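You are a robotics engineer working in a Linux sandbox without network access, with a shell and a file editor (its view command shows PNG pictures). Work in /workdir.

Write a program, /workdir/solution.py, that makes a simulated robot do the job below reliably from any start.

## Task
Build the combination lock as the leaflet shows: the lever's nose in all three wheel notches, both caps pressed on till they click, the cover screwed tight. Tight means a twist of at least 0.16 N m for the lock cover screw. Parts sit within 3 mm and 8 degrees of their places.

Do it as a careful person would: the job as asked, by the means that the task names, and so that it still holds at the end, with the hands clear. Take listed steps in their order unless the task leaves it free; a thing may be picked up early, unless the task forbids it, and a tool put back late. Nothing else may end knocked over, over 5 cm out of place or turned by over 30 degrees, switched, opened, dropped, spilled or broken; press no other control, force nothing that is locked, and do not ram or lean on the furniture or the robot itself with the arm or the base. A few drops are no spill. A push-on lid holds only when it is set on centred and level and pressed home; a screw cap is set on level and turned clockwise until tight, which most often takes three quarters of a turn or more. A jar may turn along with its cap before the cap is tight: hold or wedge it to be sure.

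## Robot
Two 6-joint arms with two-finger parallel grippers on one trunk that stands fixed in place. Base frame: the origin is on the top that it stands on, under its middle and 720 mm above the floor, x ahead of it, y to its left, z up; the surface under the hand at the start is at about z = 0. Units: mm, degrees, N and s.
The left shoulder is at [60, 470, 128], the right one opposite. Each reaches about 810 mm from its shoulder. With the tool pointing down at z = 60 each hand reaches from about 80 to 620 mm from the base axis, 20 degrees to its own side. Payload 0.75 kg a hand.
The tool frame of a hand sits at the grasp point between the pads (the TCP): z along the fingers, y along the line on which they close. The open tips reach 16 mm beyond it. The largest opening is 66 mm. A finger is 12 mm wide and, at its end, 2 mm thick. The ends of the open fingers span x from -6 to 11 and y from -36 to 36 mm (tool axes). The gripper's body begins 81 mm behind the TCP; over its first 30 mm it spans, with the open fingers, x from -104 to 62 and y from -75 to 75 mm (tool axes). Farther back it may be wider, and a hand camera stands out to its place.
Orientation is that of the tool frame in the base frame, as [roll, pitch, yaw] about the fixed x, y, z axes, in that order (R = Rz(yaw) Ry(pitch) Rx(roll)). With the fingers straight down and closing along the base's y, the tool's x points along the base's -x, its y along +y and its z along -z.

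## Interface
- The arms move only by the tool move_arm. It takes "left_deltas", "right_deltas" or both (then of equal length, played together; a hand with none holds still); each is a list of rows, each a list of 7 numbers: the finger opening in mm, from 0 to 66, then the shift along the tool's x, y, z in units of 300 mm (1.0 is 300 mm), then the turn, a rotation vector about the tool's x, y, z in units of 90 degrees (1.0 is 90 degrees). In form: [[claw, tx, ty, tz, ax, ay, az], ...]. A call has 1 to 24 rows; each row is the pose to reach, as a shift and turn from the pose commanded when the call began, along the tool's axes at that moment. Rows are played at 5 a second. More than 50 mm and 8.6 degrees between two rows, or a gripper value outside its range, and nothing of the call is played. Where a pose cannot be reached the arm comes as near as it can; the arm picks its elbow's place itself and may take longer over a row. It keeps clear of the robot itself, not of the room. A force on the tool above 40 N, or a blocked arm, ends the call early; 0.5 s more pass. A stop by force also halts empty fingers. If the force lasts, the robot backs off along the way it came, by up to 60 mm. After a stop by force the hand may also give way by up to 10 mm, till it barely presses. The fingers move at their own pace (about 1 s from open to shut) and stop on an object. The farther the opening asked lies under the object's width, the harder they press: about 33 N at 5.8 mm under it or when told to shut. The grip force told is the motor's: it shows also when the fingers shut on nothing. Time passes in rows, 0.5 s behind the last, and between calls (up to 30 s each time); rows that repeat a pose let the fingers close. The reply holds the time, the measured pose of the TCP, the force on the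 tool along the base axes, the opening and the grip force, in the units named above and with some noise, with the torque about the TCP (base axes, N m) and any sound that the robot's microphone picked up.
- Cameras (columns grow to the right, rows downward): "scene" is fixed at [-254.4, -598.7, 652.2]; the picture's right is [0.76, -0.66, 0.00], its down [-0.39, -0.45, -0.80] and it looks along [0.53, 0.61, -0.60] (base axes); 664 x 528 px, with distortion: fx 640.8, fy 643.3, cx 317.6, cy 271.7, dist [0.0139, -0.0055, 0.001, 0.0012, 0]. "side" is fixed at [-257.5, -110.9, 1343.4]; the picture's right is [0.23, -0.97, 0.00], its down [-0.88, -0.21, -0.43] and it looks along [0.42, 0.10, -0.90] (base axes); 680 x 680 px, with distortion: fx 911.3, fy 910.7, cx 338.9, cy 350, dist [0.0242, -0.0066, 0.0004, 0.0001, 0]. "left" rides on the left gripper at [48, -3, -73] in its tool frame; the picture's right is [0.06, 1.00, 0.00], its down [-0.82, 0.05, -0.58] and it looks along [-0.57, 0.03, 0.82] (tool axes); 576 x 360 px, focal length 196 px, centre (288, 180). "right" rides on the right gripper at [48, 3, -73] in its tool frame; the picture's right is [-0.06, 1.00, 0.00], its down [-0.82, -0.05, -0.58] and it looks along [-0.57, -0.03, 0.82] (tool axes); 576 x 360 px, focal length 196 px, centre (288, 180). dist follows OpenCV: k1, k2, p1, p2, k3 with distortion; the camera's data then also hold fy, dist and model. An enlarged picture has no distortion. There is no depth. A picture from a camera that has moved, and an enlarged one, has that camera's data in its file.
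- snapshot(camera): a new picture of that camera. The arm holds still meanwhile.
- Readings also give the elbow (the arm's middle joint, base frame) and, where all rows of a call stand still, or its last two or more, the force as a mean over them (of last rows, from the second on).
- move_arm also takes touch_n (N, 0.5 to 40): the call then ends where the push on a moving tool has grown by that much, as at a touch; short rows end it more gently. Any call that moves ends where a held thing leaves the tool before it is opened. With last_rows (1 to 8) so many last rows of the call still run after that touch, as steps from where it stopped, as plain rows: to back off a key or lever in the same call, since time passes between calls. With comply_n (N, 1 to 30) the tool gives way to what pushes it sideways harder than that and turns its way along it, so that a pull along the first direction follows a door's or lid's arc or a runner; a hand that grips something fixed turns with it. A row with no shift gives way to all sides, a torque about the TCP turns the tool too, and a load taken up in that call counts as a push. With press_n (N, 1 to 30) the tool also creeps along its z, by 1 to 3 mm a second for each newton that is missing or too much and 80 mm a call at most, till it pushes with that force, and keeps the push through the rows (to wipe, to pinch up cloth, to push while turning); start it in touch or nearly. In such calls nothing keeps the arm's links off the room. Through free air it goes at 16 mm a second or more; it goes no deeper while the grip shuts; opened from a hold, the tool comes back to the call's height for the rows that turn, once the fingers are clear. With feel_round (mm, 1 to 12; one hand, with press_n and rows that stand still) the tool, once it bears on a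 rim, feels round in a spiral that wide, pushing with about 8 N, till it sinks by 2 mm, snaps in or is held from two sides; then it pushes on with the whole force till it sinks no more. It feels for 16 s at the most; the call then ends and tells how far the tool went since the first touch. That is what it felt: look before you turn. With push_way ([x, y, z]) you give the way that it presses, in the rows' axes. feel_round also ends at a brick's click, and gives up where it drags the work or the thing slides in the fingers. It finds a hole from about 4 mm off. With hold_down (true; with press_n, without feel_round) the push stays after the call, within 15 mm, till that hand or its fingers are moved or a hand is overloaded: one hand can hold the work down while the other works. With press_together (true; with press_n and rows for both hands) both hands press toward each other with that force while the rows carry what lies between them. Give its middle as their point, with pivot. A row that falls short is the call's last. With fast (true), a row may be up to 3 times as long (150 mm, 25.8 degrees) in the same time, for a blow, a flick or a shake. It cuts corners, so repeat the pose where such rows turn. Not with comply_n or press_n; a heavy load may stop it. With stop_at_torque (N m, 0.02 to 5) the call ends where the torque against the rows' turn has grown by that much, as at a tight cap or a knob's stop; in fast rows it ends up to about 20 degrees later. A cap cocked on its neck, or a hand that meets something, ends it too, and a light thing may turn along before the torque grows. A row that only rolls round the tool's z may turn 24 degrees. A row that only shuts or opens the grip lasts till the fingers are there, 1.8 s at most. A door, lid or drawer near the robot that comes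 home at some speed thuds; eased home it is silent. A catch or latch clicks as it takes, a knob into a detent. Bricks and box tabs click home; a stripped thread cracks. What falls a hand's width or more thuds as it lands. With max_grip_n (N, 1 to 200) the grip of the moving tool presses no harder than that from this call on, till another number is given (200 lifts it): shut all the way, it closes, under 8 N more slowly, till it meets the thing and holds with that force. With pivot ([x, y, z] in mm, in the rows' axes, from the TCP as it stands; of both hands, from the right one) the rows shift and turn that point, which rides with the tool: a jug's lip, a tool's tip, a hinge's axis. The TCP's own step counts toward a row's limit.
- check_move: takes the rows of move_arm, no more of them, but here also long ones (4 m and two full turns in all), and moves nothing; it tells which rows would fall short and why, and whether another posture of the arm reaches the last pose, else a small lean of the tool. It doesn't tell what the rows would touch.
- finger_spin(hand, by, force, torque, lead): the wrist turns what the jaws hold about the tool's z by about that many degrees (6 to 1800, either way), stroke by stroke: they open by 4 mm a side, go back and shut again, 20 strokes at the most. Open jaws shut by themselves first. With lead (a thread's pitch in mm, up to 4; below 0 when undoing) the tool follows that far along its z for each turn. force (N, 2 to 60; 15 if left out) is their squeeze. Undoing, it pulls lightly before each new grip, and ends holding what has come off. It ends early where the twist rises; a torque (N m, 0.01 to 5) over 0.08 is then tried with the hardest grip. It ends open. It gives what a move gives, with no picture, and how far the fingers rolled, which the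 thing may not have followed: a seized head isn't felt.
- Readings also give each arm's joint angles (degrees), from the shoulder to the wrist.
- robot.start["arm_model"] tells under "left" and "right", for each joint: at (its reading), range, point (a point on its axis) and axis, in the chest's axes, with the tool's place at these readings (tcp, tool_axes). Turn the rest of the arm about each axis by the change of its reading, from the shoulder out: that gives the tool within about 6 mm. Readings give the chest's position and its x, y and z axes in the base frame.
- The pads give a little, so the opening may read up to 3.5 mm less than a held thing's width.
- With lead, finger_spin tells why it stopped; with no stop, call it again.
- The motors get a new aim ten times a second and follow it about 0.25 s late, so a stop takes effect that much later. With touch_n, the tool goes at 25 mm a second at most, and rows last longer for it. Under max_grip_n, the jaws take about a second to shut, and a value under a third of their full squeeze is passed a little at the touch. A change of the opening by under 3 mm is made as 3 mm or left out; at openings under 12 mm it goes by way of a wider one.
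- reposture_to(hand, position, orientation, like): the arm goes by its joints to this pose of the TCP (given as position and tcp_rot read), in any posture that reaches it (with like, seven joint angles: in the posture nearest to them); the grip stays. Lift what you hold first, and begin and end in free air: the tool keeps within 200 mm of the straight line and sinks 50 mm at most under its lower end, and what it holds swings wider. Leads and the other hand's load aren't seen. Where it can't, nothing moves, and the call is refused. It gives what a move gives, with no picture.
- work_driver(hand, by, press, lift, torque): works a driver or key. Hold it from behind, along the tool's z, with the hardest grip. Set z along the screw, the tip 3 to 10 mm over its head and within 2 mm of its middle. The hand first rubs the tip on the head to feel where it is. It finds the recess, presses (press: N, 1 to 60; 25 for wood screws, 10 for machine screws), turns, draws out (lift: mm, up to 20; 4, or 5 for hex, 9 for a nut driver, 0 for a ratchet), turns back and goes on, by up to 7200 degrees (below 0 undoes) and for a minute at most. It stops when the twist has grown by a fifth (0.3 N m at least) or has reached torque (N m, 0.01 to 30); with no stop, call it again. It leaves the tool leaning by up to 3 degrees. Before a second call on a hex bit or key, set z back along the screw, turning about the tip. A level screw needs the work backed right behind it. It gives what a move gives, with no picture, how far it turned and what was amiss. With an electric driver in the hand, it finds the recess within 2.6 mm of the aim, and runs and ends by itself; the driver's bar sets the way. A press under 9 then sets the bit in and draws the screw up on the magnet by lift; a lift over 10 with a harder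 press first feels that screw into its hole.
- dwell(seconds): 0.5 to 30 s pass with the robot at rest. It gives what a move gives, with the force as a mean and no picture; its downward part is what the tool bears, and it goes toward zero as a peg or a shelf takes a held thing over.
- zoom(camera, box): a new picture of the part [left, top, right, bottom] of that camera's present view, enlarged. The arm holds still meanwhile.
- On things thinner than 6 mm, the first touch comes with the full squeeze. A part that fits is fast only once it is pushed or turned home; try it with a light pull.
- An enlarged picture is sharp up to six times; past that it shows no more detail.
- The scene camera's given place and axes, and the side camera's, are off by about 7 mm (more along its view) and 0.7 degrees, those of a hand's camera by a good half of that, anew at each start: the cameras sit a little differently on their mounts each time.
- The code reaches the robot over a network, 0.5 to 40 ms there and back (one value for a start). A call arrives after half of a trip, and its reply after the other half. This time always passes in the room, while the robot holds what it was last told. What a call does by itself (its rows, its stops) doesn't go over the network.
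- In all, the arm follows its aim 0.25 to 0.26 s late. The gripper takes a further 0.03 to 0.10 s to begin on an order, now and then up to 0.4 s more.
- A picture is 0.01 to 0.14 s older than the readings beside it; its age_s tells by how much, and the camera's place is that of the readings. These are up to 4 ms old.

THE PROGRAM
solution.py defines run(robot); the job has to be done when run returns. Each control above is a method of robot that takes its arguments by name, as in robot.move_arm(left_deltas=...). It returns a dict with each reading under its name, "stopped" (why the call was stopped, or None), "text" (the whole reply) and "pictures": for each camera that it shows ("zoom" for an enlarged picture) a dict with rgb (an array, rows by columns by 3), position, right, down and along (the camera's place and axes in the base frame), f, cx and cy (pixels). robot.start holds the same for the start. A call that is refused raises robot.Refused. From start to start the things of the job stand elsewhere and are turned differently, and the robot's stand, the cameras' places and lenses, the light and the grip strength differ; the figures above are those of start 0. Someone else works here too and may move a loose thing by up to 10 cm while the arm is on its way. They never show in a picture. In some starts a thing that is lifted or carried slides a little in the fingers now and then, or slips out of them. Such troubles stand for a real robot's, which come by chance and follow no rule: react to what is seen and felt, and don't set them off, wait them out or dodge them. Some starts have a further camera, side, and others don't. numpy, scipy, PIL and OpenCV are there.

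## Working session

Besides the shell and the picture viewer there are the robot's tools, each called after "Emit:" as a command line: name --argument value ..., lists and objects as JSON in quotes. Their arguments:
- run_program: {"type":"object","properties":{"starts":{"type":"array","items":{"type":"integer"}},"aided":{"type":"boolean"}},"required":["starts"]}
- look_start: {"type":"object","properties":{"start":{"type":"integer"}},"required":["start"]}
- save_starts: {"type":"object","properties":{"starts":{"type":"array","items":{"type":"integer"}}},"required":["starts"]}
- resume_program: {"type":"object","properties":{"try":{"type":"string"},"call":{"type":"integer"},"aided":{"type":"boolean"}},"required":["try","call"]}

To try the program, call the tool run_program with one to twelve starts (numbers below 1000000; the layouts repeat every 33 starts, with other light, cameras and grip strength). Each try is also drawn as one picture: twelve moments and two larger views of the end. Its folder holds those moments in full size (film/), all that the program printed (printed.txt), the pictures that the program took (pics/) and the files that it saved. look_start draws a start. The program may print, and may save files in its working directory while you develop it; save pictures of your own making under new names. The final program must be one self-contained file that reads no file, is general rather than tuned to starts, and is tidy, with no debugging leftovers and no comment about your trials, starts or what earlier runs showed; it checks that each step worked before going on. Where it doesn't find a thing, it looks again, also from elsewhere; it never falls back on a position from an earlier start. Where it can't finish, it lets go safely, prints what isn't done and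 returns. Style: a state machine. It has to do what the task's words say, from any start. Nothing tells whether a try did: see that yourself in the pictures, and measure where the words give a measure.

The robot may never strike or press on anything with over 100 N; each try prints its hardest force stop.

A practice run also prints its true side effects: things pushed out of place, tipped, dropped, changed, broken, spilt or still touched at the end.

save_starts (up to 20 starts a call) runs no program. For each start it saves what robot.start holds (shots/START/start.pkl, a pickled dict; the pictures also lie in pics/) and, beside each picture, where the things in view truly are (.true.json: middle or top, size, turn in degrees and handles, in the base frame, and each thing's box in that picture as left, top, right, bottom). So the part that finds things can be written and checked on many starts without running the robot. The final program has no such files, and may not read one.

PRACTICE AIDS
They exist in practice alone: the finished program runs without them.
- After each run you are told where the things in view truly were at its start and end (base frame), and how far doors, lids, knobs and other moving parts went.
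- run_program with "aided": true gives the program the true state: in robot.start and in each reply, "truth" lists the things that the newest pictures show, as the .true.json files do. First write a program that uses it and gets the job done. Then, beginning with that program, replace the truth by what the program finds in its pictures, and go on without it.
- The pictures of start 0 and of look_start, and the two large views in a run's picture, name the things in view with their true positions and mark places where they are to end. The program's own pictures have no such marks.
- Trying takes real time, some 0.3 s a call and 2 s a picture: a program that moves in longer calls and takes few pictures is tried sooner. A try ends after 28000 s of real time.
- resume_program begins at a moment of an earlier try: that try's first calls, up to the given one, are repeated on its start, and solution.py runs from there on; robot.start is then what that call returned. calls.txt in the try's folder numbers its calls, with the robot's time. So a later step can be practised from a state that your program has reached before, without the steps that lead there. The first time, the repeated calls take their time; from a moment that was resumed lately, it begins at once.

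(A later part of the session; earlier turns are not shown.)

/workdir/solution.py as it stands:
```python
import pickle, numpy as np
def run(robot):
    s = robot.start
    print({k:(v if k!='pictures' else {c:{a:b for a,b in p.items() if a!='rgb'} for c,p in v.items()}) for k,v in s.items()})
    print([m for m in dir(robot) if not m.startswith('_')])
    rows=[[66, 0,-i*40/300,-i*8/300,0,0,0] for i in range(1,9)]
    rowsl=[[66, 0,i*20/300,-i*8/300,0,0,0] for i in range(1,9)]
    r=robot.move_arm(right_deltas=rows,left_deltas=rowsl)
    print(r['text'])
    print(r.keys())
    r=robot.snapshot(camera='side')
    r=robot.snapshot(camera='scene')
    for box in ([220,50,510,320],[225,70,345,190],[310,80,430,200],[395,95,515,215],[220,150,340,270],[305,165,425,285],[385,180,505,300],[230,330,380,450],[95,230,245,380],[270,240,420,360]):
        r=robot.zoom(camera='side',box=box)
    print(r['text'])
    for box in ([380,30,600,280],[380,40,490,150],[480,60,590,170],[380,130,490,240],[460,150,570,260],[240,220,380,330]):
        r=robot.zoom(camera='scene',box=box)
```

```bash
cd /workdir; cat > mont.py <<'EOF'
import sys, cv2, numpy as np
def mont(files, out, cols=3, w=None, labels=True):
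    ims=[cv2.imread(f) if isinstance(f,str) else f for f in files]
    if w: ims=[cv2.resize(i,(w,int(i.shape[0]*w/i.shape[1])),interpolation=cv2.INTER_AREA if w<i.shape[1] else cv2.INTER_CUBIC) for i in ims]
    H=max(i.shape[0] for i in ims); W=max(i.shape[1] for i in ims)
    rows=(len(ims)+cols-1)//cols
    M=np.zeros((rows*H,cols*W,3),np.uint8)
    for k,i in enumerate(ims):
        y,x=(k//cols)*H,(k%cols)*W
        M[y:y+i.shape[0],x:x+i.shape[1]]=i
        if labels and isinstance(files[k],str): cv2.putText(M,files[k][-32:],(x+3,y+14),0,0.45,(0,255,255),1)
    cv2.imwrite(out,M)
if __name__=='__main__':
    mont(sys.argv[4:],sys.argv[1],int(sys.argv[2]),int(sys.argv[3]) or None)
EOF
for i in $(seq 0 22); do echo $i $(ls shots/$i/pics | grep png); done
python3 mont.py pics/m1.png 3 0 $(for i in 1 2 3 4 5 6; do echo shots/$i/pics/000_scene.png; done)
python3 mont.py pics/m2.png 3 0 $(for i in 7 8 9 10 11 12; do echo shots/$i/pics/000_scene.png; done)
python3 - <<'EOF'
import pickle,json,glob
for i in range(23):
    s=pickle.load(open(f'shots/{i}/start.pkl','rb'))
    print(i,s['left_position'],s['right_position'],s['chest position'],{c:(list(p['position']),p['rgb'].shape,p['f']) for c,p in s['pictures'].items() if c in('scene','side')}.__repr__().replace('np.float64',''), s['arm_model']['left']['point'][1])
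EOF
```

```text
0 000_left.png 000_right.png 000_scene.png 000_side.png
1 000_left.png 000_right.png 000_scene.png 000_side.png
2 000_left.png 000_right.png 000_scene.png 000_side.png
3 000_left.png 000_right.png 000_scene.png 000_side.png
4 000_left.png 000_right.png 000_scene.png 000_side.png
5 000_left.png 000_right.png 000_scene.png 000_side.png
6 000_left.png 000_right.png 000_scene.png 000_side.png
7 000_left.png 000_right.png 000_scene.png 000_side.png
8 000_left.png 000_right.png 000_scene.png 000_side.png
9 000_left.png 000_right.png 000_scene.png 000_side.png
10 000_left.png 000_right.png 000_scene.png 000_side.png
11 000_left.png 000_right.png 000_scene.png 000_side.png
12 000_left.png 000_right.png 000_scene.png 000_side.png
13 000_left.png 000_right.png 000_scene.png 000_side.png
14 000_left.png 000_right.png 000_scene.png 000_side.png
15 000_left.png 000_right.png 000_scene.png 000_side.png
16 000_left.png 000_right.png 000_scene.png 000_side.png
17 000_left.png 000_right.png 000_scene.png 000_side.png
18 000_left.png 000_right.png 000_scene.png 000_side.png
19 000_left.png 000_right.png 000_scene.png 000_side.png
20 000_left.png 000_right.png 000_scene.png 000_side.png
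21 000_left.png 000_right.png 000_scene.png 000_side.png
22 000_left.png 000_right.png 000_scene.png 000_side.png
0 [339.5, 244.3, 219.5] [348.8, -43.8, 216.2] [-0.1, 0.0, 128.1] {'scene': ([(-254.4), (-598.7), (652.2)], (528, 664, 3), 640.8), 'side': ([(-257.5), (-110.9), (1343.4)], (680, 680, 3), 911.3)} [60.0, 470.0, 0.0]
1 [328.6, 307.7, 274.6] [394.3, -469.4, 201.9] [0.0, -0.0, 128.1] {'scene': ([(-232.0), (-539.9), (743.4)], (528, 664, 3), 664.2), 'side': ([(-48.1), (-1221.4), (449.9)], (680, 680, 3), 926.8)} [60.0, 470.0, 0.0]
2 [299.8, 188.7, 287.1] [285.7, -20.5, 216.5] [0.0, -0.0, 128.0] {'scene': ([(488.3), (-756.5), (434.1)], (528, 664, 3), 662.2), 'side': ([(-166.8), (-862.1), (867.1)], (680, 680, 3), 926.8)} [60.0, 470.0, 0.0]
3 [327.6, 381.5, 250.0] [394.6, -470.3, 202.1] [0.1, -0.1, 128.1] {'scene': ([(-159.7), (105.3), (1075.0)], (528, 664, 3), 646.7), 'side': ([(54.1), (-920.4), (548.2)], (680, 680, 3), 652.5)} [60.0, 470.0, 0.0]
4 [320.3, 148.4, 218.3] [335.3, -103.5, 217.7] [-0.1, -0.0, 128.1] {'scene': ([(-423.3), (-776.6), (775.8)], (528, 664, 3), 720.7), 'side': ([(-926.8), (-1342.9), (1263.4)], (680, 680, 3), 926.8)} [60.0, 470.0, 0.0]
5 [349.9, 229.1, 219.2] [335.1, -105.4, 217.5] [-0.1, 0.2, 127.9] {'scene': ([(-328.8), (-815.9), (758.6)], (528, 664, 3), 720.7), 'side': ([(599.7), (-661.8), (514.1)], (680, 680, 3), 732.7)} [60.0, 470.0, 0.0]
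6 [361.8, 208.9, 219.1] [345.8, -60.8, 216.5] [0.1, -0.1, 128.0] {'scene': ([(-168.5), (-635.3), (1178.0)], (528, 664, 3), 720.7), 'side': ([(-515.4), (-823.0), (706.4)], (680, 680, 3), 926.8)} [60.0, 470.0, 0.0]
7 [316.8, 482.0, 269.5] [394.6, -469.7, 201.8] [-0.0, 0.0, 128.1] {'scene': ([(-322.4), (-569.8), (769.1)], (528, 664, 3), 689.4), 'side': ([(184.0), (-951.1), (340.9)], (680, 680, 3), 926.8)} [60.0, 470.0, 0.0]
8 [357.5, 216.0, 218.9] [284.3, -41.5, 266.2] [-0.0, -0.1, 127.9] {'scene': ([(-238.2), (-198.6), (1334.6)], (528, 664, 3), 702.1), 'side': ([(-366.6), (-647.6), (383.8)], (680, 680, 3), 917.2)} [60.0, 470.0, 0.0]
9 [301.9, 184.8, 257.4] [326.2, -133.8, 246.0] [0.1, 0.0, 128.1] {'scene': ([(-157.7), (-332.7), (911.8)], (528, 664, 3), 618.3), 'side': ([(400.5), (-809.1), (434.0)], (680, 680, 3), 777.2)} [60.0, 470.0, 0.0]
10 [338.5, 246.4, 274.6] [350.7, -30.3, 216.5] [0.0, 0.0, 128.0] {'scene': ([(-234.7), (-593.4), (671.4)], (528, 664, 3), 647.9), 'side': ([(604.8), (-760.3), (360.9)], (680, 680, 3), 640.6)} [60.0, 470.0, 0.0]
11 [364.9, 203.2, 219.0] [340.0, -87.7, 217.6] [-0.3, -0.1, 127.9] {'scene': ([(-334.7), (-569.1), (364.7)], (528, 664, 3), 595.9), 'side': ([(280.0), (-1082.4), (635.5)], (680, 680, 3), 926.8)} [60.0, 470.0, 0.0]
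12 [347.4, 375.8, 295.0] [350.0, -34.7, 216.7] [-0.0, 0.0, 127.7] {'scene': ([(-327.8), (-548.1), (485.8)], (528, 664, 3), 720.7), 'side': ([(608.7), (-657.3), (452.4)], (680, 680, 3), 864.0)} [60.0, 470.0, 0.0]
13 [365.8, 456.0, 253.2] [394.8, -470.6, 202.4] [0.2, -0.1, 127.9] {'scene': ([(-138.0), (-508.2), (902.4)], (528, 664, 3), 633.9), 'side': ([(11.6), (-1197.5), (646.5)], (680, 680, 3), 926.8)} [60.0, 470.0, 0.0]
14 [367.4, 360.8, 269.0] [394.7, -469.9, 202.3] [-0.0, 0.1, 128.1] {'scene': ([(-220.2), (-695.5), (630.5)], (528, 664, 3), 575.5), 'side': ([(-631.9), (-1849.1), (990.1)], (680, 680, 3), 926.8)} [60.0, 470.0, 0.0]
15 [279.0, 219.1, 311.4] [350.6, -31.6, 216.4] [-0.0, 0.1, 128.0] {'scene': ([(-128.3), (-537.4), (659.1)], (528, 664, 3), 658.7), 'side': ([(-398.6), (-1319.7), (659.8)], (680, 680, 3), 926.8)} [60.0, 470.0, 0.0]
16 [281.7, 310.1, 350.1] [394.7, -469.2, 202.3] [-0.0, -0.1, 128.1] {'scene': ([(-328.0), (-581.3), (752.6)], (528, 664, 3), 720.7), 'side': ([(254.7), (-931.8), (357.4)], (680, 680, 3), 926.8)} [60.0, 470.0, 0.0]
17 [350.3, 318.9, 296.5] [343.3, -71.8, 217.1] [0.0, 0.1, 127.8] {'scene': ([(-137.4), (-511.1), (647.5)], (528, 664, 3), 584.1), 'side': ([(367.5), (-747.3), (380.0)], (680, 680, 3), 808.1)} [60.0, 470.0, 0.0]
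18 [311.9, 279.9, 270.5] [286.7, -21.3, 217.3] [0.2, 0.1, 128.1] {'scene': ([(355.2), (-682.4), (645.8)], (528, 664, 3), 594.5), 'side': ([(38.7), (97.4), (1010.0)], (680, 680, 3), 660.1)} [60.0, 470.0, 0.0]
19 [285.1, 209.9, 310.3] [344.3, -72.3, 241.5] [0.2, 0.0, 128.2] {'scene': ([(-39.0), (-783.1), (1027.7)], (528, 664, 3), 720.7), 'side': ([(187.7), (-781.2), (456.1)], (680, 680, 3), 766.1)} [60.0, 470.0, 0.0]
20 [282.1, 214.5, 287.0] [342.1, -81.9, 239.4] [0.0, 0.1, 128.0] {'scene': ([(-128.5), (-547.9), (782.9)], (528, 664, 3), 587.0), 'side': ([(-823.6), (-1110.7), (782.7)], (680, 680, 3), 926.8)} [60.0, 470.0, 0.0]
21 [328.5, 259.8, 291.4] [285.7, -29.0, 255.7] [-0.0, -0.0, 127.9] {'scene': ([(515.7), (-875.1), (975.1)], (528, 664, 3), 720.7), 'side': ([(-459.5), (-554.7), (409.8)], (680, 680, 3), 775.3)} [60.0, 470.0, 0.0]
22 [291.1, 201.6, 292.2] [347.5, -48.8, 216.6] [0.0, -0.0, 128.0] {'scene': ([(-405.2), (-481.6), (620.6)], (528, 664, 3), 677.1), 'side': ([(-170.7), (-70.8), (1382.7)], (680, 680, 3), 901.9)} [60.0, 470.0, 0.0]
```

View /workdir/pics/m1.png

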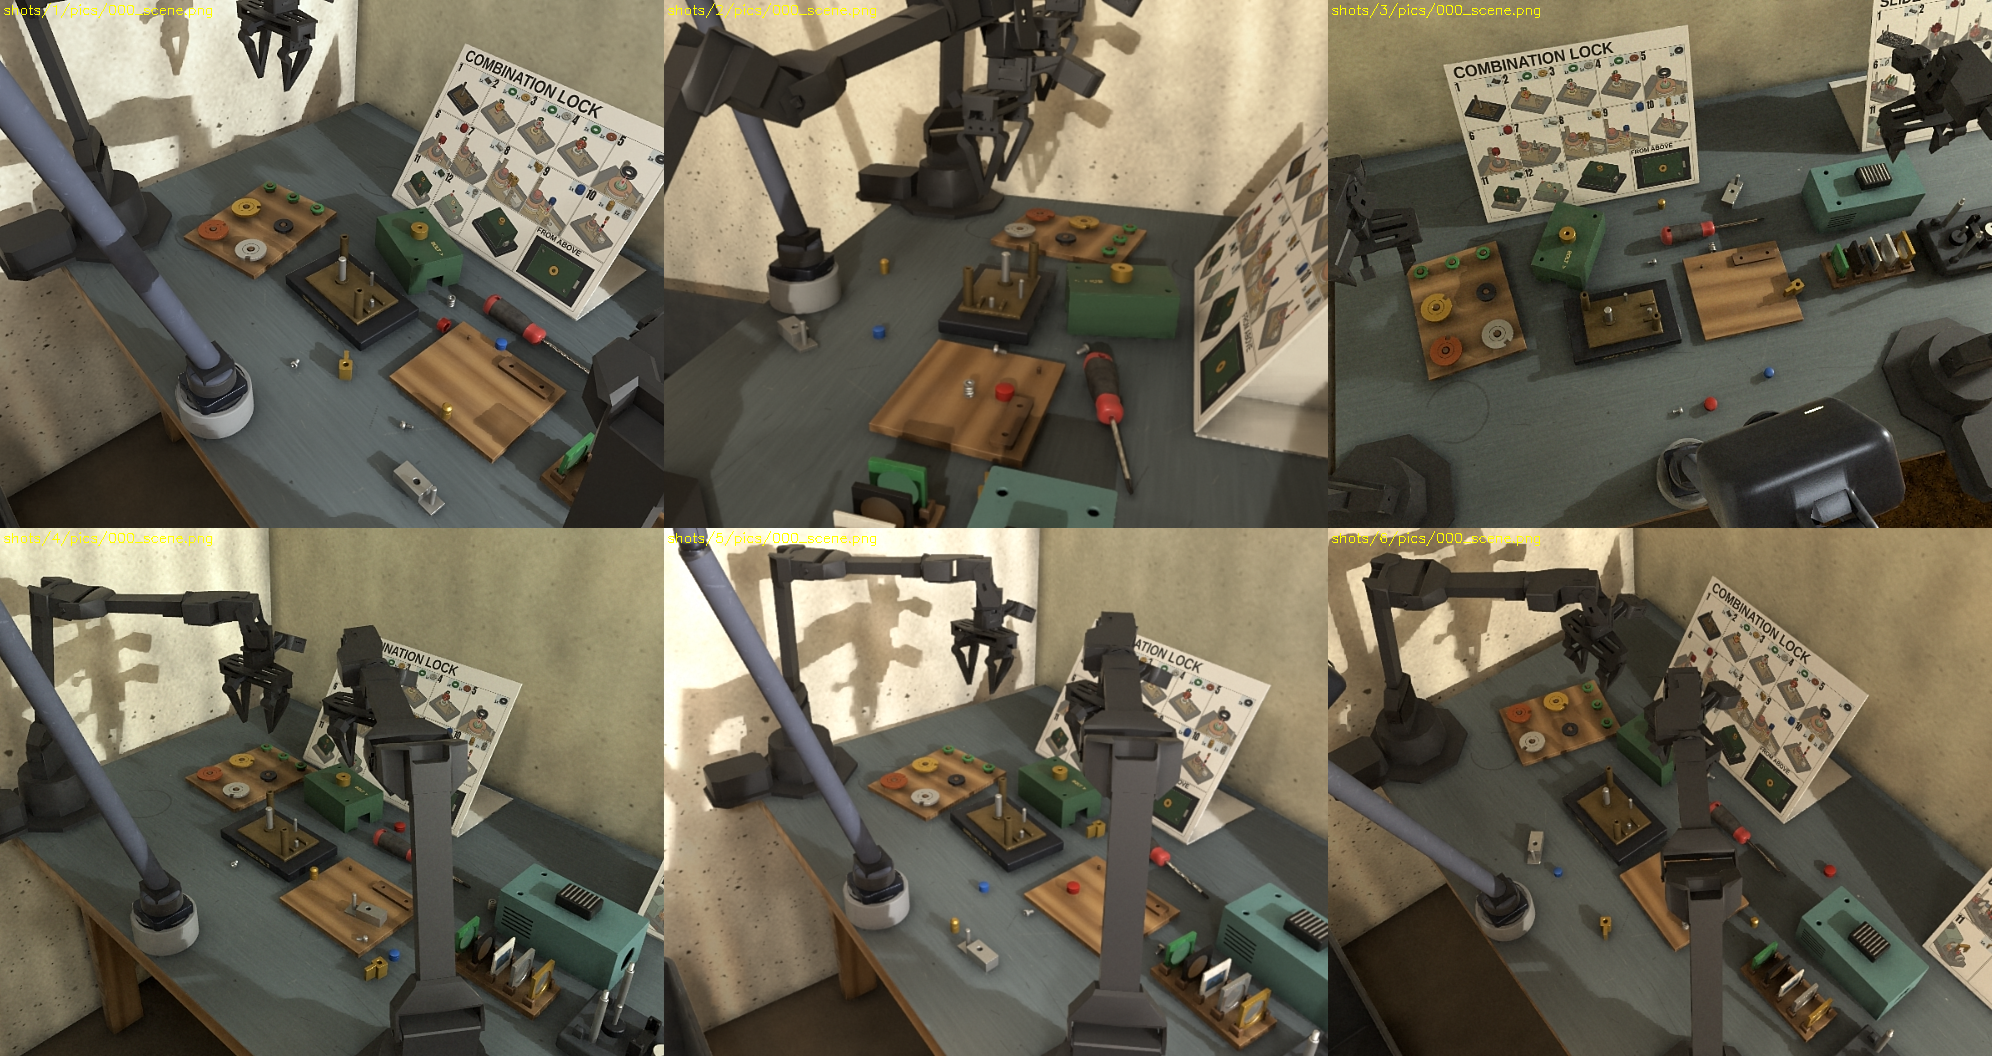

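View /workdir/pics/m2.png

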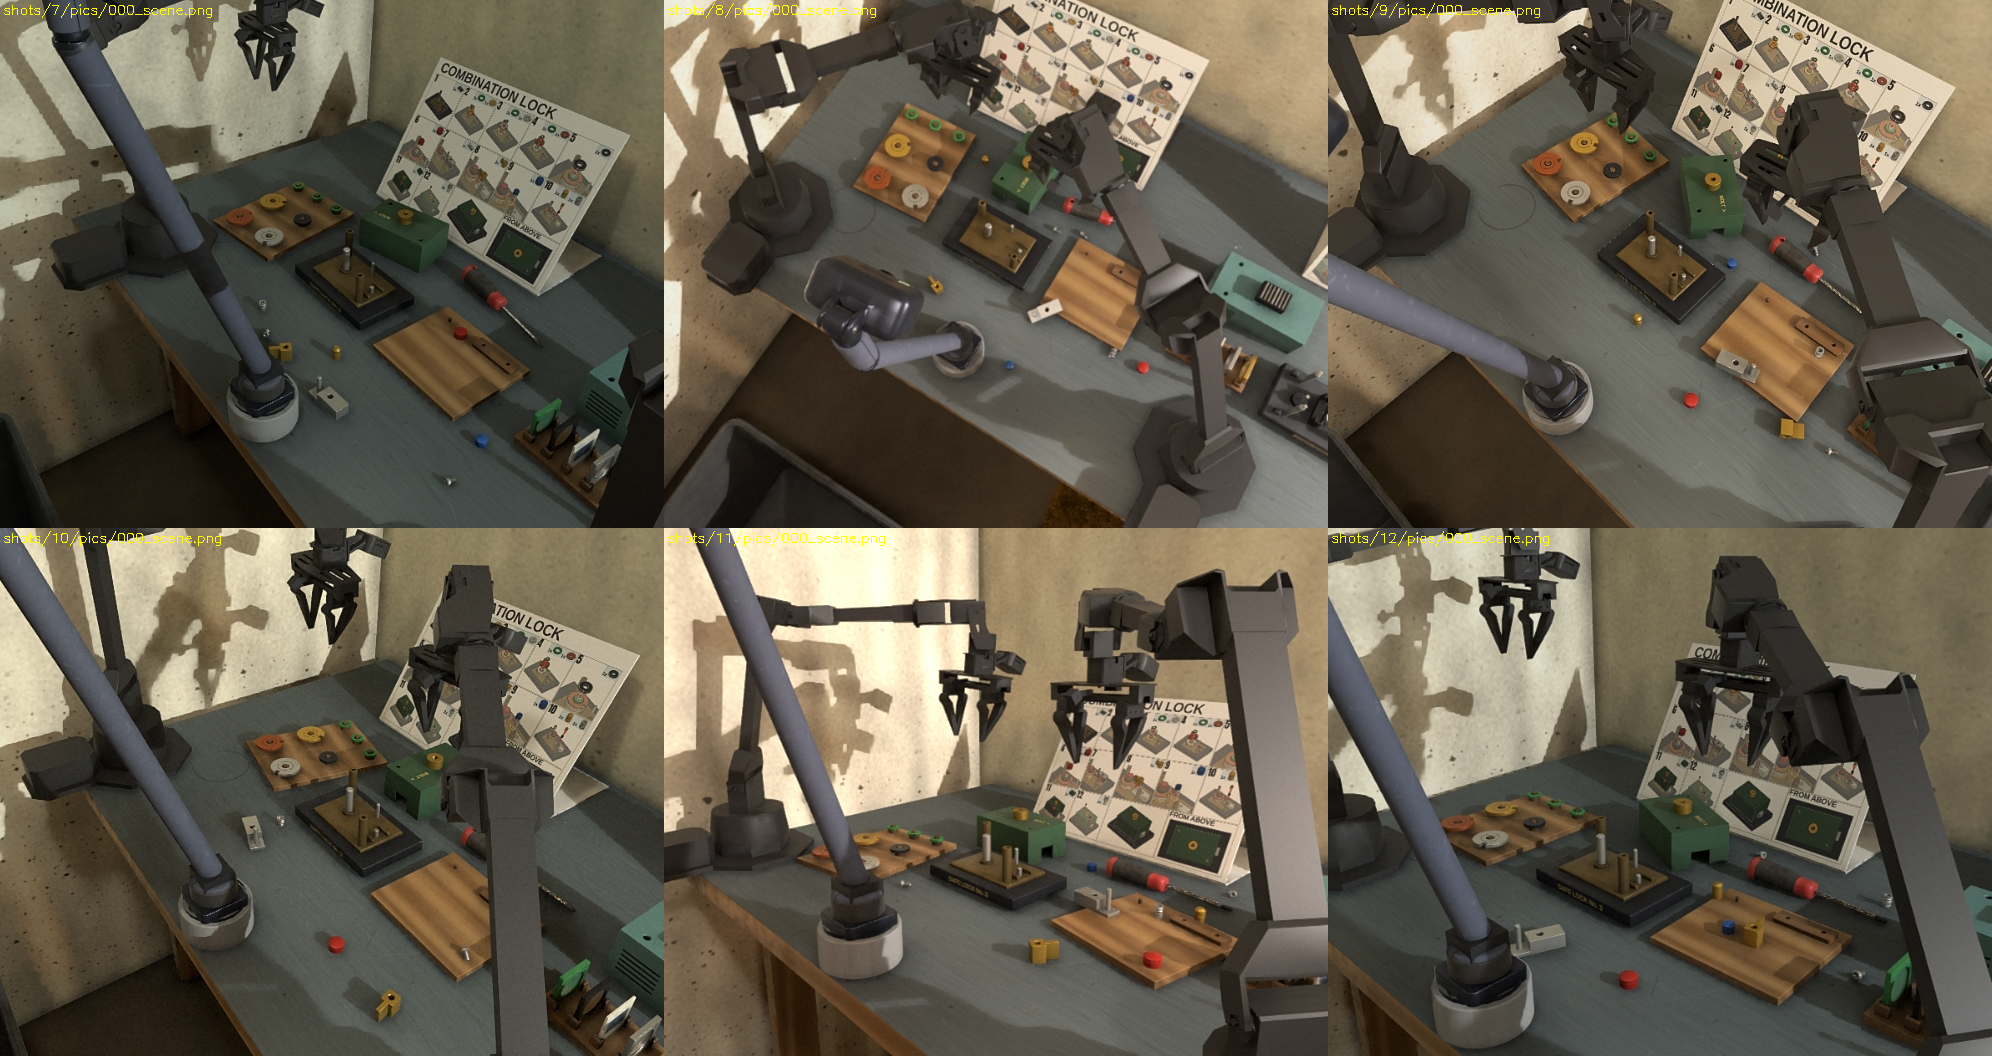

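```bash
cd /workdir; python3 - <<'EOF'
import pickle,json,glob
for i in range(23):
    T={}
    for f in glob.glob(f'shots/{i}/pics/*.true.json'):
        for t in json.load(open(f))['things']:
            T[(t['name'],tuple(t['centre']))]=t
    print(i,'; '.join(f"{k[0].replace('lock ','')} {[int(v) for v in t['centre']]} {int(t['yaw'])}"+(f" t{t['tilt']}" if t['tilt'] else '') for k,t in sorted(T.items())))
    if i<6: print({k[0]:t['size'] for k,t in sorted(T.items())})
EOF
```

```text
0 brass wheel [409, 357, 21] -58; copper wheel [324, 361, 21] -23; drive disc [405, 267, 21] -93; lever cap [167, -217, 6] -114; bolt [150, -320, 18] -67; cover [437, 51, 39] 79; cover screw [98, -219, 4] -57 t76; cover screw [192, -88, 4] 26 t75; lever [143, 115, 12] -61; post cap [161, 56, 6] 44; replunger [394, -52, 11] 170; respring [377, -324, 8] -1; steel wheel [320, 271, 21] -153; wheel spacer [484, 250, 20] -93; wheel spacer [487, 308, 20] -93; wheel spacer [490, 366, 20] -93
{'brass lock wheel': [54.0, 54.0, 5.0], 'copper lock wheel': [54.0, 54.0, 5.0], 'drive disc': [35.0, 35.0, 6.0], 'lever cap': [16.0, 16.0, 12.0], 'lock bolt': [65.0, 24.0, 36.0], 'lock cover': [138.0, 92.0, 78.0], 'lock cover screw': [11.0, 11.0, 16.0], 'lock lever': [35.0, 18.0, 23.0], 'post cap': [21.0, 21.0, 12.0], 'relock plunger': [14.0, 13.0, 22.0], 'relock spring': [12.0, 12.0, 16.0], 'steel lock wheel': [54.0, 54.0, 5.0], 'wheel spacer': [25.0, 25.0, 4.0]}
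1 brass wheel [272, 343, 21] -41; copper wheel [190, 322, 21] -6; drive disc [294, 255, 21] -76; lever cap [384, -167, 16] -7; bolt [129, -258, 18] 92; cover [426, 54, 39] -108; cover screw [130, -4, 4] 30 t75; cover screw [183, -181, 4] -41 t75; lever [181, -56, 12] -133; post cap [351, -84, 10] 4 t90; replunger [231, -204, 21] -144; respring [400, -54, 8] -169; steel wheel [211, 235, 21] -136; wheel spacer [347, 374, 20] -76; wheel spacer [361, 318, 20] -76; wheel spacer [375, 261, 20] -76
{'brass lock wheel': [54.0, 54.0, 5.0], 'copper lock wheel': [54.0, 54.0, 5.0], 'drive disc': [35.0, 35.0, 6.0], 'lever cap': [16.0, 16.0, 12.0], 'lock bolt': [65.0, 24.0, 36.0], 'lock cover': [138.0, 92.0, 78.0], 'lock cover screw': [11.0, 11.0, 16.0], 'lock lever': [35.0, 18.0, 23.0], 'post cap': [21.0, 21.0, 12.0], 'relock plunger': [14.0, 13.0, 22.0], 'relock spring': [12.0, 12.0, 16.0], 'steel lock wheel': [54.0, 54.0, 5.0], 'wheel spacer': [25.0, 25.0, 4.0]}
2 brass wheel [344, 376, 21] -66; copper wheel [261, 393, 21] -31; drive disc [327, 288, 21] -101; lever cap [146, -69, 6] -73; bolt [51, -109, 18] 146; cover [437, 65, 39] -168; cover screw [311, -81, 14] 4 t75; cover screw [405, -34, 4] -136 t75; lever [363, -314, 12] -73; post cap [339, -164, 16] 31; replunger [73, 113, 11] 57; respring [301, -173, 18] -64; steel wheel [244, 304, 21] -161; wheel spacer [403, 259, 20] -101; wheel spacer [414, 316, 20] -101; wheel spacer [425, 373, 20] -101
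{'brass lock wheel': [54.0, 54.0, 5.0], 'copper lock wheel': [54.0, 54.0, 5.0], 'drive disc': [35.0, 35.0, 6.0], 'lever cap': [16.0, 16.0, 12.0], 'lock bolt': [65.0, 24.0, 36.0], 'lock cover': [138.0, 92.0, 78.0], 'lock cover screw': [11.0, 11.0, 16.0], 'lock lever': [35.0, 18.0, 23.0], 'post cap': [21.0, 21.0, 12.0], 'relock plunger': [14.0, 13.0, 22.0], 'relock spring': [12.0, 12.0, 16.0], 'steel lock wheel': [54.0, 54.0, 5.0], 'wheel spacer': [25.0, 25.0, 4.0]}
3 brass wheel [372, 366, 21] -48; copper wheel [287, 355, 21] -13; drive disc [383, 276, 21] -83; lever cap [133, -176, 6] 14; bolt [500, -217, 18] 144; cover [437, 114, 39] 152; cover screw [104, -9, 4] 131 t76; cover screw [386, -29, 4] 41 t76; lever [268, -260, 22] -71; post cap [103, -64, 6] 91; replunger [502, -74, 11] 180; respring [389, -146, 6] 90 t90; steel wheel [299, 266, 21] -143; wheel spacer [450, 388, 20] -83; wheel spacer [457, 331, 20] -83; wheel spacer [464, 273, 20] -83
{'brass lock wheel': [54.0, 54.0, 5.0], 'copper lock wheel': [54.0, 54.0, 5.0], 'drive disc': [35.0, 35.0, 6.0], 'lever cap': [16.0, 16.0, 12.0], 'lock bolt': [65.0, 24.0, 36.0], 'lock cover': [138.0, 92.0, 78.0], 'lock cover screw': [11.0, 11.0, 16.0], 'lock lever': [35.0, 18.0, 23.0], 'post cap': [21.0, 21.0, 12.0], 'relock plunger': [14.0, 13.0, 22.0], 'relock spring': [12.0, 12.0, 16.0], 'steel lock wheel': [54.0, 54.0, 5.0], 'wheel spacer': [25.0, 25.0, 4.0]}
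4 brass wheel [416, 324, 21] -56; copper wheel [331, 325, 21] -21; drive disc [414, 234, 21] -91; lever cap [215, -283, 6] 60; bolt [245, -197, 28] -77; cover [454, 56, 39] -100; cover screw [187, 63, 4] 33 t75; cover screw [199, -231, 14] 174 t76; lever [166, -287, 12] -9; post cap [483, -68, 6] -71; replunger [253, -70, 21] -170; respring [415, -321, 8] 31; steel wheel [330, 235, 21] -151; wheel spacer [494, 219, 20] -91; wheel spacer [495, 277, 20] -91; wheel spacer [497, 335, 20] -91
{'brass lock wheel': [54.0, 54.0, 5.0], 'copper lock wheel': [54.0, 54.0, 5.0], 'drive disc': [35.0, 35.0, 6.0], 'lever cap': [16.0, 16.0, 12.0], 'lock bolt': [65.0, 24.0, 36.0], 'lock cover': [138.0, 92.0, 78.0], 'lock cover screw': [11.0, 11.0, 16.0], 'lock lever': [35.0, 18.0, 23.0], 'post cap': [21.0, 21.0, 12.0], 'relock plunger': [14.0, 13.0, 22.0], 'relock spring': [12.0, 12.0, 16.0], 'steel lock wheel': [54.0, 54.0, 5.0], 'wheel spacer': [25.0, 25.0, 4.0]}
5 brass wheel [267, 325, 21] -41; copper wheel [185, 304, 21] -6; drive disc [289, 237, 21] -76; lever cap [164, -54, 6] 73; bolt [75, -175, 18] -82; cover [422, 80, 39] -90; cover screw [191, -143, 4] 136 t76; cover screw [301, -313, 4] -125 t76; lever [413, -36, 12] 1; post cap [276, -144, 16] -12; replunger [76, -110, 11] 154; respring [478, -38, 8] 5; steel wheel [207, 217, 21] -136; wheel spacer [342, 357, 20] -76; wheel spacer [356, 301, 20] -76; wheel spacer [370, 244, 20] -76
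{'brass lock wheel': [54.0, 54.0, 5.0], 'copper lock wheel': [54.0, 54.0, 5.0], 'drive disc': [35.0, 35.0, 6.0], 'lever cap': [16.0, 16.0, 12.0], 'lock bolt': [65.0, 24.0, 36.0], 'lock cover': [138.0, 92.0, 78.0], 'lock cover screw': [11.0, 11.0, 16.0], 'lock lever': [35.0, 18.0, 23.0], 'post cap': [21.0, 21.0, 12.0], 'relock plunger': [14.0, 13.0, 22.0], 'relock spring': [12.0, 12.0, 16.0], 'steel lock wheel': [54.0, 54.0, 5.0], 'wheel spacer': [25.0, 25.0, 4.0]}
6 brass wheel [357, 372, 21] -69; copper wheel [275, 393, 21] -34; drive disc [335, 284, 21] -104; lever cap [121, 16, 6] -44; bolt [116, 86, 18] 49; cover [441, 125, 39] -86; cover screw [288, -111, 14] 57 t75; cover screw [496, 11, 4] -64 t75; lever [122, -135, 12] 53; post cap [521, -297, 6] 49; replunger [337, -288, 11] 145; respring [235, -220, 18] 102; steel wheel [253, 306, 21] -164; wheel spacer [409, 252, 20] -104; wheel spacer [423, 308, 20] -104; wheel spacer [438, 364, 20] -104
7 brass wheel [301, 446, 21] -48; copper wheel [217, 435, 21] -13; drive disc [313, 357, 21] -83; lever cap [219, -215, 6] -70; bolt [89, -35, 18] -87; cover [432, 196, 39] 105; cover screw [92, 139, 4] 47 t75; cover screw [141, -236, 4] -62 t76; lever [82, 82, 12] -29; post cap [341, -50, 16] 62; replunger [154, 33, 11] 83; respring [120, 195, 8] 145; steel wheel [229, 346, 21] -143; wheel spacer [379, 469, 20] -83; wheel spacer [386, 412, 20] -83; wheel spacer [394, 354, 20] -83
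8 brass wheel [303, 341, 21] -51; copper wheel [218, 335, 21] -16; drive disc [309, 251, 21] -86; lever cap [28, -97, 6] -143; bolt [151, -102, 26] -38 t14; cover [387, 72, 39] 178; cover screw [319, -38, 4] -45 t76; cover screw [337, -88, 4] -16 t76; lever [87, 110, 12] -111; post cap [157, -315, 6] -82; replunger [375, 169, 11] 46; respring [152, -254, 6] -84 t90; steel wheel [224, 245, 21] -146; wheel spacer [382, 359, 20] -86; wheel spacer [386, 301, 20] -86; wheel spacer [390, 243, 20] -86
9 brass wheel [381, 347, 21] -62; copper wheel [296, 358, 21] -27; drive disc [369, 257, 21] -97; lever cap [369, -31, 6] -57; bolt [223, -161, 28] 106; cover [441, 79, 39] -131; cover screw [219, -340, 4] -7 t76; cover screw [491, -121, 4] -122 t75; lever [203, -279, 9] 124 t90; post cap [136, -142, 6] 140; replunger [179, 9, 11] 142; respring [328, -238, 18] 31; steel wheel [285, 268, 21] -157; wheel spacer [447, 234, 20] -97; wheel spacer [454, 291, 20] -97; wheel spacer [462, 349, 20] -97
10 brass wheel [370, 323, 21] -67; copper wheel [287, 341, 21] -32; drive disc [351, 235, 21] -102; lever cap [485, -54, 6] 81; bolt [133, 134, 18] 73; cover [451, 63, 39] 179; cover screw [234, -355, 4] -125 t76; cover screw [237, -241, 14] -117 t75; lever [102, -244, 12] 12; post cap [111, -128, 6] 155; replunger [287, -291, 11] 36; respring [185, 136, 8] -82; steel wheel [268, 253, 21] -162; wheel spacer [426, 206, 20] -102; wheel spacer [439, 262, 20] -102; wheel spacer [451, 319, 20] -102
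11 brass wheel [216, 330, 21] -46; copper wheel [132, 318, 21] -11; drive disc [229, 241, 21] -81; lever cap [432, -20, 6] 54; bolt [303, -124, 28] 83; cover [416, 130, 39] -93; cover screw [167, 139, 4] -83 t76; cover screw [503, -226, 4] 73 t76; lever [158, -156, 12] 146; post cap [227, -259, 16] -142; replunger [364, -245, 21] 7; respring [342, -198, 18] 9; steel wheel [145, 229, 21] -141; wheel spacer [293, 355, 20] -81; wheel spacer [302, 298, 20] -81; wheel spacer [310, 240, 20] -81
12 brass wheel [319, 416, 21] -55; copper wheel [234, 416, 21] -20; drive disc [319, 326, 21] -90; lever cap [289, -92, 16] -23; bolt [116, 62, 18] -22; cover [444, 118, 39] -116; cover screw [327, -247, 4] -56 t76; cover screw [503, 12, 4] 31 t76; lever [297, -128, 22] -167; post cap [141, -69, 6] -156; replunger [346, -30, 21] 76; respring [496, -195, 8] 124; steel wheel [234, 326, 21] -150; wheel spacer [399, 313, 20] -90; wheel spacer [399, 371, 20] -90; wheel spacer [399, 429, 20] -90
13 brass wheel [233, 338, 21] -26; copper wheel [159, 297, 21] 9; drive disc [277, 259, 21] -61; lever cap [378, -40, 6] -28; bolt [131, -233, 18] 120; cover [455, 92, 39] 88; cover screw [157, -149, 4] 58 t75; cover screw [320, -163, 14] 68 t75; lever [107, -14, 12] 15; post cap [136, 62, 6] 92; replunger [367, -155, 21] 106; respring [170, -1, 8] 68; steel wheel [202, 218, 21] -121; wheel spacer [298, 387, 20] -61; wheel spacer [325, 336, 20] -61; wheel spacer [353, 285, 20] -61
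14 brass wheel [224, 347, 21] -33; copper wheel [146, 315, 21] 2; drive disc [258, 263, 21] -68; lever cap [372, -291, 6] -40; bolt [237, -212, 28] -99; cover [445, 146, 39] -92; cover screw [75, -19, 4] -174 t76; cover screw [462, -20, 4] 101 t75; lever [368, -124, 22] 54; post cap [306, -305, 6] 83; replunger [125, 53, 11] 89; respring [164, -3, 8] -6; steel wheel [180, 232, 21] -128; wheel spacer [294, 389, 20] -68; wheel spacer [316, 335, 20] -68; wheel spacer [337, 281, 20] -68
15 brass wheel [351, 333, 21] -51; copper wheel [266, 327, 21] -16; drive disc [358, 243, 21] -86; lever cap [249, -196, 16] 150; bolt [91, 85, 18] 39; cover [450, 49, 39] 76; cover screw [104, -3, 4] 159 t76; cover screw [338, -160, 14] -15 t75; lever [476, -67, 12] 32; post cap [139, -161, 6] 104; replunger [241, -138, 21] 75; respring [374, -67, 8] 5; steel wheel [274, 237, 21] -146; wheel spacer [430, 352, 20] -86; wheel spacer [434, 295, 20] -86; wheel spacer [439, 237, 20] -86
16 brass wheel [280, 567, 21] -30; copper wheel [203, 531, 21] 5; drive disc [319, 486, 21] -65; lever cap [383, 18, 8] 90 t90; bolt [255, -39, 28] 168; cover [419, 300, 39] -79; cover screw [91, 121, 4] 72 t75; cover screw [308, -111, 4] -115 t76; lever [40, 181, 12] 72; post cap [164, -67, 6] 78; replunger [155, 295, 11] 21; respring [157, -111, 8] 37; steel wheel [242, 450, 21] -125; wheel spacer [347, 613, 20] -65; wheel spacer [372, 561, 20] -65; wheel spacer [397, 509, 20] -65
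17 brass wheel [264, 342, 21] -37; copper wheel [183, 315, 21] -2; drive disc [292, 256, 21] -72; lever cap [74, -109, 6] 117; bolt [163, 114, 18] -10; cover [418, 69, 39] -77; cover screw [228, -284, 4] -31 t76; cover screw [289, -116, 14] 151 t76; lever [115, -194, 12] -112; post cap [352, -139, 16] 95; replunger [131, -45, 11] -78; respring [478, -41, 8] 94; steel wheel [211, 230, 21] -132; wheel spacer [336, 379, 20] -72; wheel spacer [354, 324, 20] -72; wheel spacer [372, 268, 20] -72
18 brass wheel [302, 319, 21] -40; copper wheel [220, 296, 21] -5; drive disc [326, 232, 21] -75; lever cap [158, 56, 6] -91; bolt [148, -67, 18] 49; cover [441, 78, 39] -11; cover screw [237, -74, 4] -90 t75; cover screw [363, -140, 14] 135 t75; lever [169, -310, 12] -44; post cap [467, -43, 6] -28; replunger [122, -246, 11] -136; respring [168, -192, 8] -55; steel wheel [244, 209, 21] -135; wheel spacer [376, 352, 20] -75; wheel spacer [391, 296, 20] -75; wheel spacer [406, 240, 20] -75
19 brass wheel [288, 348, 21] -46; copper wheel [205, 334, 21] -11; drive disc [303, 259, 21] -81; lever cap [89, -23, 6] -70; bolt [56, -218, 18] 50; cover [435, 85, 39] -66; cover screw [325, -63, 8] 81 t180; cover screw [493, -255, 4] 59 t75; lever [421, -298, 12] -36; post cap [285, -111, 16] -58; replunger [176, -162, 7] 92 t90; respring [484, -89, 8] -157; steel wheel [220, 245, 21] -141; wheel spacer [365, 374, 20] -81; wheel spacer [375, 317, 20] -81; wheel spacer [384, 259, 20] -81
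20 brass wheel [281, 345, 21] -85; copper wheel [207, 387, 21] -50; drive disc [237, 266, 21] -120; lever cap [314, -308, 6] 101; bolt [272, -222, 28] 36; cover [458, 118, 39] -92; cover screw [237, -279, 14] 166 t75; cover screw [375, 11, 4] 38 t75; lever [163, 17, 12] 67; post cap [338, -63, 6] -36 t180; replunger [156, -223, 11] -140; respring [106, -262, 8] 99; steel wheel [163, 309, 21] -180; wheel spacer [300, 215, 20] -120; wheel spacer [328, 266, 20] -120; wheel spacer [357, 316, 20] -120
21 brass wheel [365, 369, 21] -82; copper wheel [290, 408, 21] -47; drive disc [324, 289, 21] -117; lever cap [264, -142, 16] -23; bolt [138, -29, 18] 0; cover [440, 81, 39] 76; cover screw [177, -136, 4] 19 t75; cover screw [341, -61, 4] 148 t76; lever [80, -122, 12] 79; post cap [504, -221, 6] -112; replunger [297, -304, 11] 179; respring [97, -233, 8] -122; steel wheel [248, 328, 21] -177; wheel spacer [389, 241, 20] -117; wheel spacer [415, 292, 20] -117; wheel spacer [442, 344, 20] -117
22 brass wheel [264, 371, 21] -45; copper wheel [180, 356, 21] -10; drive disc [280, 282, 21] -80; lever cap [419, 13, 6] 17; bolt [304, -265, 27] -94 t16; cover [416, 108, 39] -90; cover screw [95, -135, 4] -12 t75; cover screw [143, -174, 4] -138 t76; lever [247, -270, 17] 85 t22; post cap [107, -286, 6] -22; replunger [124, -10, 11] 77; respring [233, -172, 18] 128; steel wheel [196, 267, 21] -140; wheel spacer [341, 397, 20] -80; wheel spacer [351, 340, 20] -80; wheel spacer [361, 283, 20] -80
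```

```bash
cd /workdir; python3 -c "
import cv2,scipy,numpy;print(cv2.__version__,scipy.__version__,numpy.__version__); print(hasattr(cv2,'SIFT_create'), hasattr(cv2,'dnn'), hasattr(cv2,'ml'))"; which gcc g++ cc; mkdir -p exp; cat > exp/base.py <<'EOF'
import pickle, time, numpy as np
from scipy.spatial.transform import Rotation as Rot
np.set_printoptions(precision=2,suppress=True,linewidth=200)
def rpy(a): return Rot.from_euler('xyz',a,degrees=True).as_matrix()
def rv(v): return Rot.from_rotvec(v,degrees=True).as_matrix()
def vr(R): return Rot.from_matrix(R).as_rotvec(degrees=True)
DOWN=np.diag([-1.,1,-1])
def ori(yaw=0,pitch=0,roll=0): return rv([0,0,yaw])@DOWN@rv([0,pitch,0])@rv([roll,0,0])
LOG=[]
class B:
    def __init__(s,robot):
        s.robot=robot; s.r=robot.start; s.grip={'left':66,'right':66}; s.n=0
        LOG.append(('start',{},s.strip(s.r)))
    def strip(s,r):
        d={k:v for k,v in r.items() if k not in('pictures',)}
        d['pictures']={c:{k:v for k,v in p.items() if k!='rgb'} for c,p in (r.get('pictures') or {}).items()}
        return d
    def call(s,name,**kw):
        r=getattr(s.robot,name)(**kw); s.n+=1
        LOG.append((name,kw,s.strip(r)))
        if 'left_position' in r: s.r=r
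        return r
    def pose(s,h): return np.array(s.r[h+'_position']),rpy(s.r[h+'_tcp_rot'])
    def rel(s,h,dp,dR=None,step=40,astep=7,hold=0,grip=None,**kw):
        p,R=s.pose(h)
        if grip is not None: s.grip[h]=grip
        t=R.T@np.asarray(dp,float); a=np.zeros(3) if dR is None else vr(R.T@dR@R)
        n=int(max(1,np.ceil(np.linalg.norm(t)/step),np.ceil(np.linalg.norm(a)/astep)))
        if n>22:
            s.rel(h,np.asarray(dp)/2,None if dR is None else rv(vr(dR)/2),step,astep,**kw)
            return s.rel(h,np.asarray(dp)/2,None if dR is None else rv(vr(dR)/2),step,astep,hold,**kw)
        rows=[[s.grip[h],*(t*k/n/300),*(a*k/n/90)] for k in range(1,n+1)]
        rows+= [rows[-1]]*hold
        r=s.call('move_arm',**{h+'_deltas':[[float(v) for v in x] for x in rows]},**kw)
        if r['stopped']: print('STOP',r['stopped'])
        return r
    def goto(s,h,p,R,it=1,**kw):
        for i in range(it):
            p0,R0=s.pose(h)
            r=s.rel(h,np.asarray(p)-p0,R@R0.T,**kw)
        return r
    def snap(s,c): return s.call('snapshot',camera=c)['pictures'][c]
    def zoom(s,c,box): return s.call('zoom',camera=c,box=[int(b) for b in box])['pictures']['zoom']
    def zoom_at(s,h,X,k=4):
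        p=s.last
        d=np.asarray(X)-p['position']; z=d@p['along']
        u=p['cx']+p['f']*(d@p['right'])/z; v=p['cy']+p['f']*(d@p['down'])/z
        H,W=p['rgb'].shape[:2]; w,hh=W/k/2,H/k/2
        u=np.clip(u,w,W-w); v=np.clip(v,hh,H-hh)
        return s.zoom(h,[u-w,v-hh,u+w,v+hh])
    def save(s): pickle.dump(LOG,open('log.pkl','wb'))
EOF
cat > exp/e1.py <<'EOF'
def run(robot):
    b=B(robot); h='left'
    b.goto('right',[330,-330,250],ori())
    tgt=np.array([270,90,120.])
    for i in range(5):
        r=b.goto(h,tgt,ori()); p,R=b.pose(h)
        print('conv',r['t'],p-tgt,vr(R@ori().T),r[h+'_wrist_force'])
    for ax in range(3):
        for sg in (1,-1,1):
            out=[]
            for i in range(10):
                d=np.zeros(3); d[ax]=sg*1.0
                b.rel(h,d); out.append(b.pose(h)[0]-tgt)
            print('axis',ax,sg); print(np.array(out).T); print(b.r[h+'_wrist_force'],b.r['t'])
    r=b.call('dwell',seconds=3); print(b.pose(h)[0]-tgt); print(r['text'])
    b.snap(h)
    b.zoom(h,[144,20,432,200])
    b.rel(h,[0,0,0],grip=25,hold=4); b.snap(h)
    b.zoom(h,[240,100,336,160])
    b.rel(h,[0,0,0],grip=0,hold=4); b.snap(h)
    b.zoom(h,[240,100,336,160])
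    print(b.r['text'])
    b.save()
EOF
cat exp/base.py exp/e1.py > solution.py
```

```text
4.12.0 1.16.1 2.3.5
True True True
which: no gcc in (/usr/local/sbin:/usr/local/bin:/usr/sbin:/usr/bin:/sbin:/bin)
which: no g++ in (/usr/local/sbin:/usr/local/bin:/usr/sbin:/usr/bin:/sbin:/bin)
which: no cc in (/usr/local/sbin:/usr/local/bin:/usr/sbin:/usr/bin:/sbin:/bin)
```

Emit:
run_program --starts '[0]'

```text
start 0: the program ran to its end; ended at 82 s after 105 calls; force stops 0; side effects: none; picture: runs/004_start0/film.png
truly, at the start (base frame, mm): brass lock wheel middle [409.0, 357.0, 21.0], turned -58.0 degrees; wheel spacer middle [490.0, 366.0, 20.0], turned -93.0 degrees; steel lock wheel middle [320.0, 271.0, 21.0], turned -153.0 degrees; wheel spacer middle [487.0, 308.0, 20.0], turned -93.0 degrees; copper lock wheel middle [324.0, 361.0, 21.0], turned -23.0 degrees; wheel spacer middle [484.0, 250.0, 20.0], turned -93.0 degrees; drive disc middle [405.0, 267.0, 21.0], turned -93.0 degrees; lock bolt middle [150.0, -320.0, 18.0], turned -67.0 degrees; lock lever middle [143.0, 115.0, 12.0], turned -61.0 degrees; relock spring middle [377.0, -324.0, 8.0], turned -1.0 degrees; relock plunger middle [394.0, -52.0, 11.0], turned 170.0 degrees; lock cover middle [437.0, 51.0, 39.0], turned 79.0 degrees; post cap middle [161.0, 56.0, 6.0], turned 44.0 degrees; lever cap middle [167.0, -217.0, 6.0], turned -114.0 degrees; lock cover screw middle [192.0, -88.0, 4.0], turned 26.0 degrees; lock cover screw middle [98.0, -219.0, 4.0], turned -57.0 degrees
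truly, at the end (base frame, mm): brass lock wheel middle [409.0, 357.0, 21.0], turned -58.0 degrees; steel lock wheel middle [320.0, 271.0, 21.0], turned -153.0 degrees; wheel spacer middle [487.0, 308.0, 20.0], turned -93.0 degrees; copper lock wheel middle [324.0, 361.0, 21.0], turned -23.0 degrees; wheel spacer middle [484.0, 250.0, 20.0], turned -93.0 degrees; drive disc middle [405.0, 267.0, 21.0], turned -93.0 degrees; lock bolt middle [150.0, -320.0, 18.0], turned -67.0 degrees; lock lever middle [143.0, 115.0, 12.0], turned -61.0 degrees; relock spring middle [377.0, -324.0, 8.0], turned -1.0 degrees; relock plunger middle [394.0, -52.0, 11.0], turned 170.0 degrees; lock cover middle [437.0, 51.0, 39.0], turned 79.0 degrees; post cap middle [161.0, 56.0, 6.0], turned 44.0 degrees; lever cap middle [167.0, -217.0, 6.0], turned -114.0 degrees; lock cover screw middle [192.0, -88.0, 4.0], turned 26.0 degrees; lock cover screw middle [98.0, -219.0, 4.0], turned -57.0 degrees; lock plate middle [278.0, 50.0, 41.0], turned -90.0 degrees
1  8.5  8.7  9.3  9.4  9.4  9.8]
 [ 7.9  8.   8.   8.4  8.1  7.   6.1  6.   4.5  3.7]
 [-9.5 -9.5 -9.4 -9.3 -8.9 -6.9 -5.4 -5.3 -4.5 -4.7]]
[-3.7, 7.6, -1.8] 43.8
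axis 1 1
[[ 9.8  9.8  9.9  9.9  9.4  9.3  8.8  8.8  8.1  8.2]
 [ 3.6  3.6  3.3  3.2  4.3  4.6  5.3  5.5  6.7  8.4]
 [-4.6 -4.6 -4.7 -4.9 -6.7 -6.9 -8.3 -8.4 -9.8 -9.9]]
[4.8, -9.3, -1.0] 51.2
axis 2 1
[[ 8.2  8.1  7.6  7.4  7.   6.8  6.6  6.3  6.6  6.4]
 [ 8.6  9.2  9.8 10.2 10.7 11.4 11.8 12.3 11.9 12.2]
 [-9.9 -9.2 -7.9 -7.8 -7.2 -6.6 -6.4 -5.4 -4.1 -3.6]]
[-0.3, -0.1, -5.1] 58.7
axis 2 -1
[[ 6.6  7.   7.5  7.8  7.8  7.8  8.4  8.6  8.5  8.5]
 [12.  11.5 10.5 10.  10.1  9.8  9.   8.6  8.8  9.3]
 [-3.2 -3.  -2.8 -2.7 -2.7 -2.9 -3.2 -3.2 -3.6 -4.8]]
[1.9, -3.9, 0.9] 66.1
axis 2 1
[[ 8.5  8.3  7.8  7.4  7.1  7.1  7.1  6.9  6.8  6.8]
 [ 9.3  9.6 10.4 11.  11.6 11.8 11.5 11.8 12.3 12.3]
 [-4.8 -4.8 -4.6 -4.5 -3.9 -3.5 -3.3 -3.  -2.5 -2.2]]
[-1.0, 0.8, -5.0] 73.5
[ 7.2 11.9 -1.1]
t: 77.0
left_position: [277.2, 101.9, 118.9]
left_tcp_rot: [178.6, -1.0, 179.5]
left_wrist_force: [-0.2, 0.3, -2.9]
left_mean force: [-0.7, 0.56, -3.56]
left_torque: [-0.09, 0.0, 0.03]
left_grip_width: 66.0
left_grip_force: 0.1
left_joint angles: [59.4, 16.9, 0.0, 88.5, 0.2, 76.4, 58.7]
left_elbow: [133.1, 346.1, 398.0]
right_position: [328.1, -331.9, 250.6]
right_tcp_rot: [179.3, 0.1, 179.8]
right_wrist_force: [0.5, 0.0, 1.2]
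right_mean force: [0.97, 0.66, 0.34]
right_torque: [-0.01, -0.02, 0.01]
right_grip_width: 66.0
right_grip_force: 0.1
right_joint angles: [26.9, -11.0, 0.0, 97.9, 0.6, 92.8, 27.0]
right_elbow: [61.0, -470.2, 434.0]
chest position: [-0.1, 0.0, 128.1]
chest axes: [[1.0, 0.0, 0.0], [0.0, 1.0, 0.0], [0.0, 0.0, 1.0]]
t: 81.6
left_position: [277.7, 101.3, 120.6]
left_tcp_rot: [178.7, -0.9, 179.4]
left_wrist_force: [1.0, -2.1, -1.3]
left_mean force: [0.54, -2.01, -1.9]
left_torque: [0.1, -0.05, 0.09]
left_grip_width: 0.0
left_grip_force: 25.8
left_joint angles: [59.4, 16.8, 0.0, 88.2, 0.2, 76.6, 58.7]
left_elbow: [133.1, 346.1, 398.0]
right_position: [328.1, -331.9, 250.7]
right_tcp_rot: [179.3, 0.1, 179.8]
right_wrist_force: [0.9, 0.8, 0.2]
right_mean force: [0.92, 0.6, 0.33]
right_torque: [-0.04, 0.04, -0.03]
right_grip_width: 66.0
right_grip_force: 0.0
right_joint angles: [26.9, -11.1, 0.0, 97.9, 0.6, 92.8, 27.0]
right_elbow: [61.0, -470.2, 434.0]
left joints allow a turn about the tool's z of: [230.0, -110.0]
chest position: [-0.1, 0.0, 128.1]
chest axes: [[1.0, 0.0, 0.0], [0.0, 1.0, 0.0], [0.0, 0.0, 1.0]]
```

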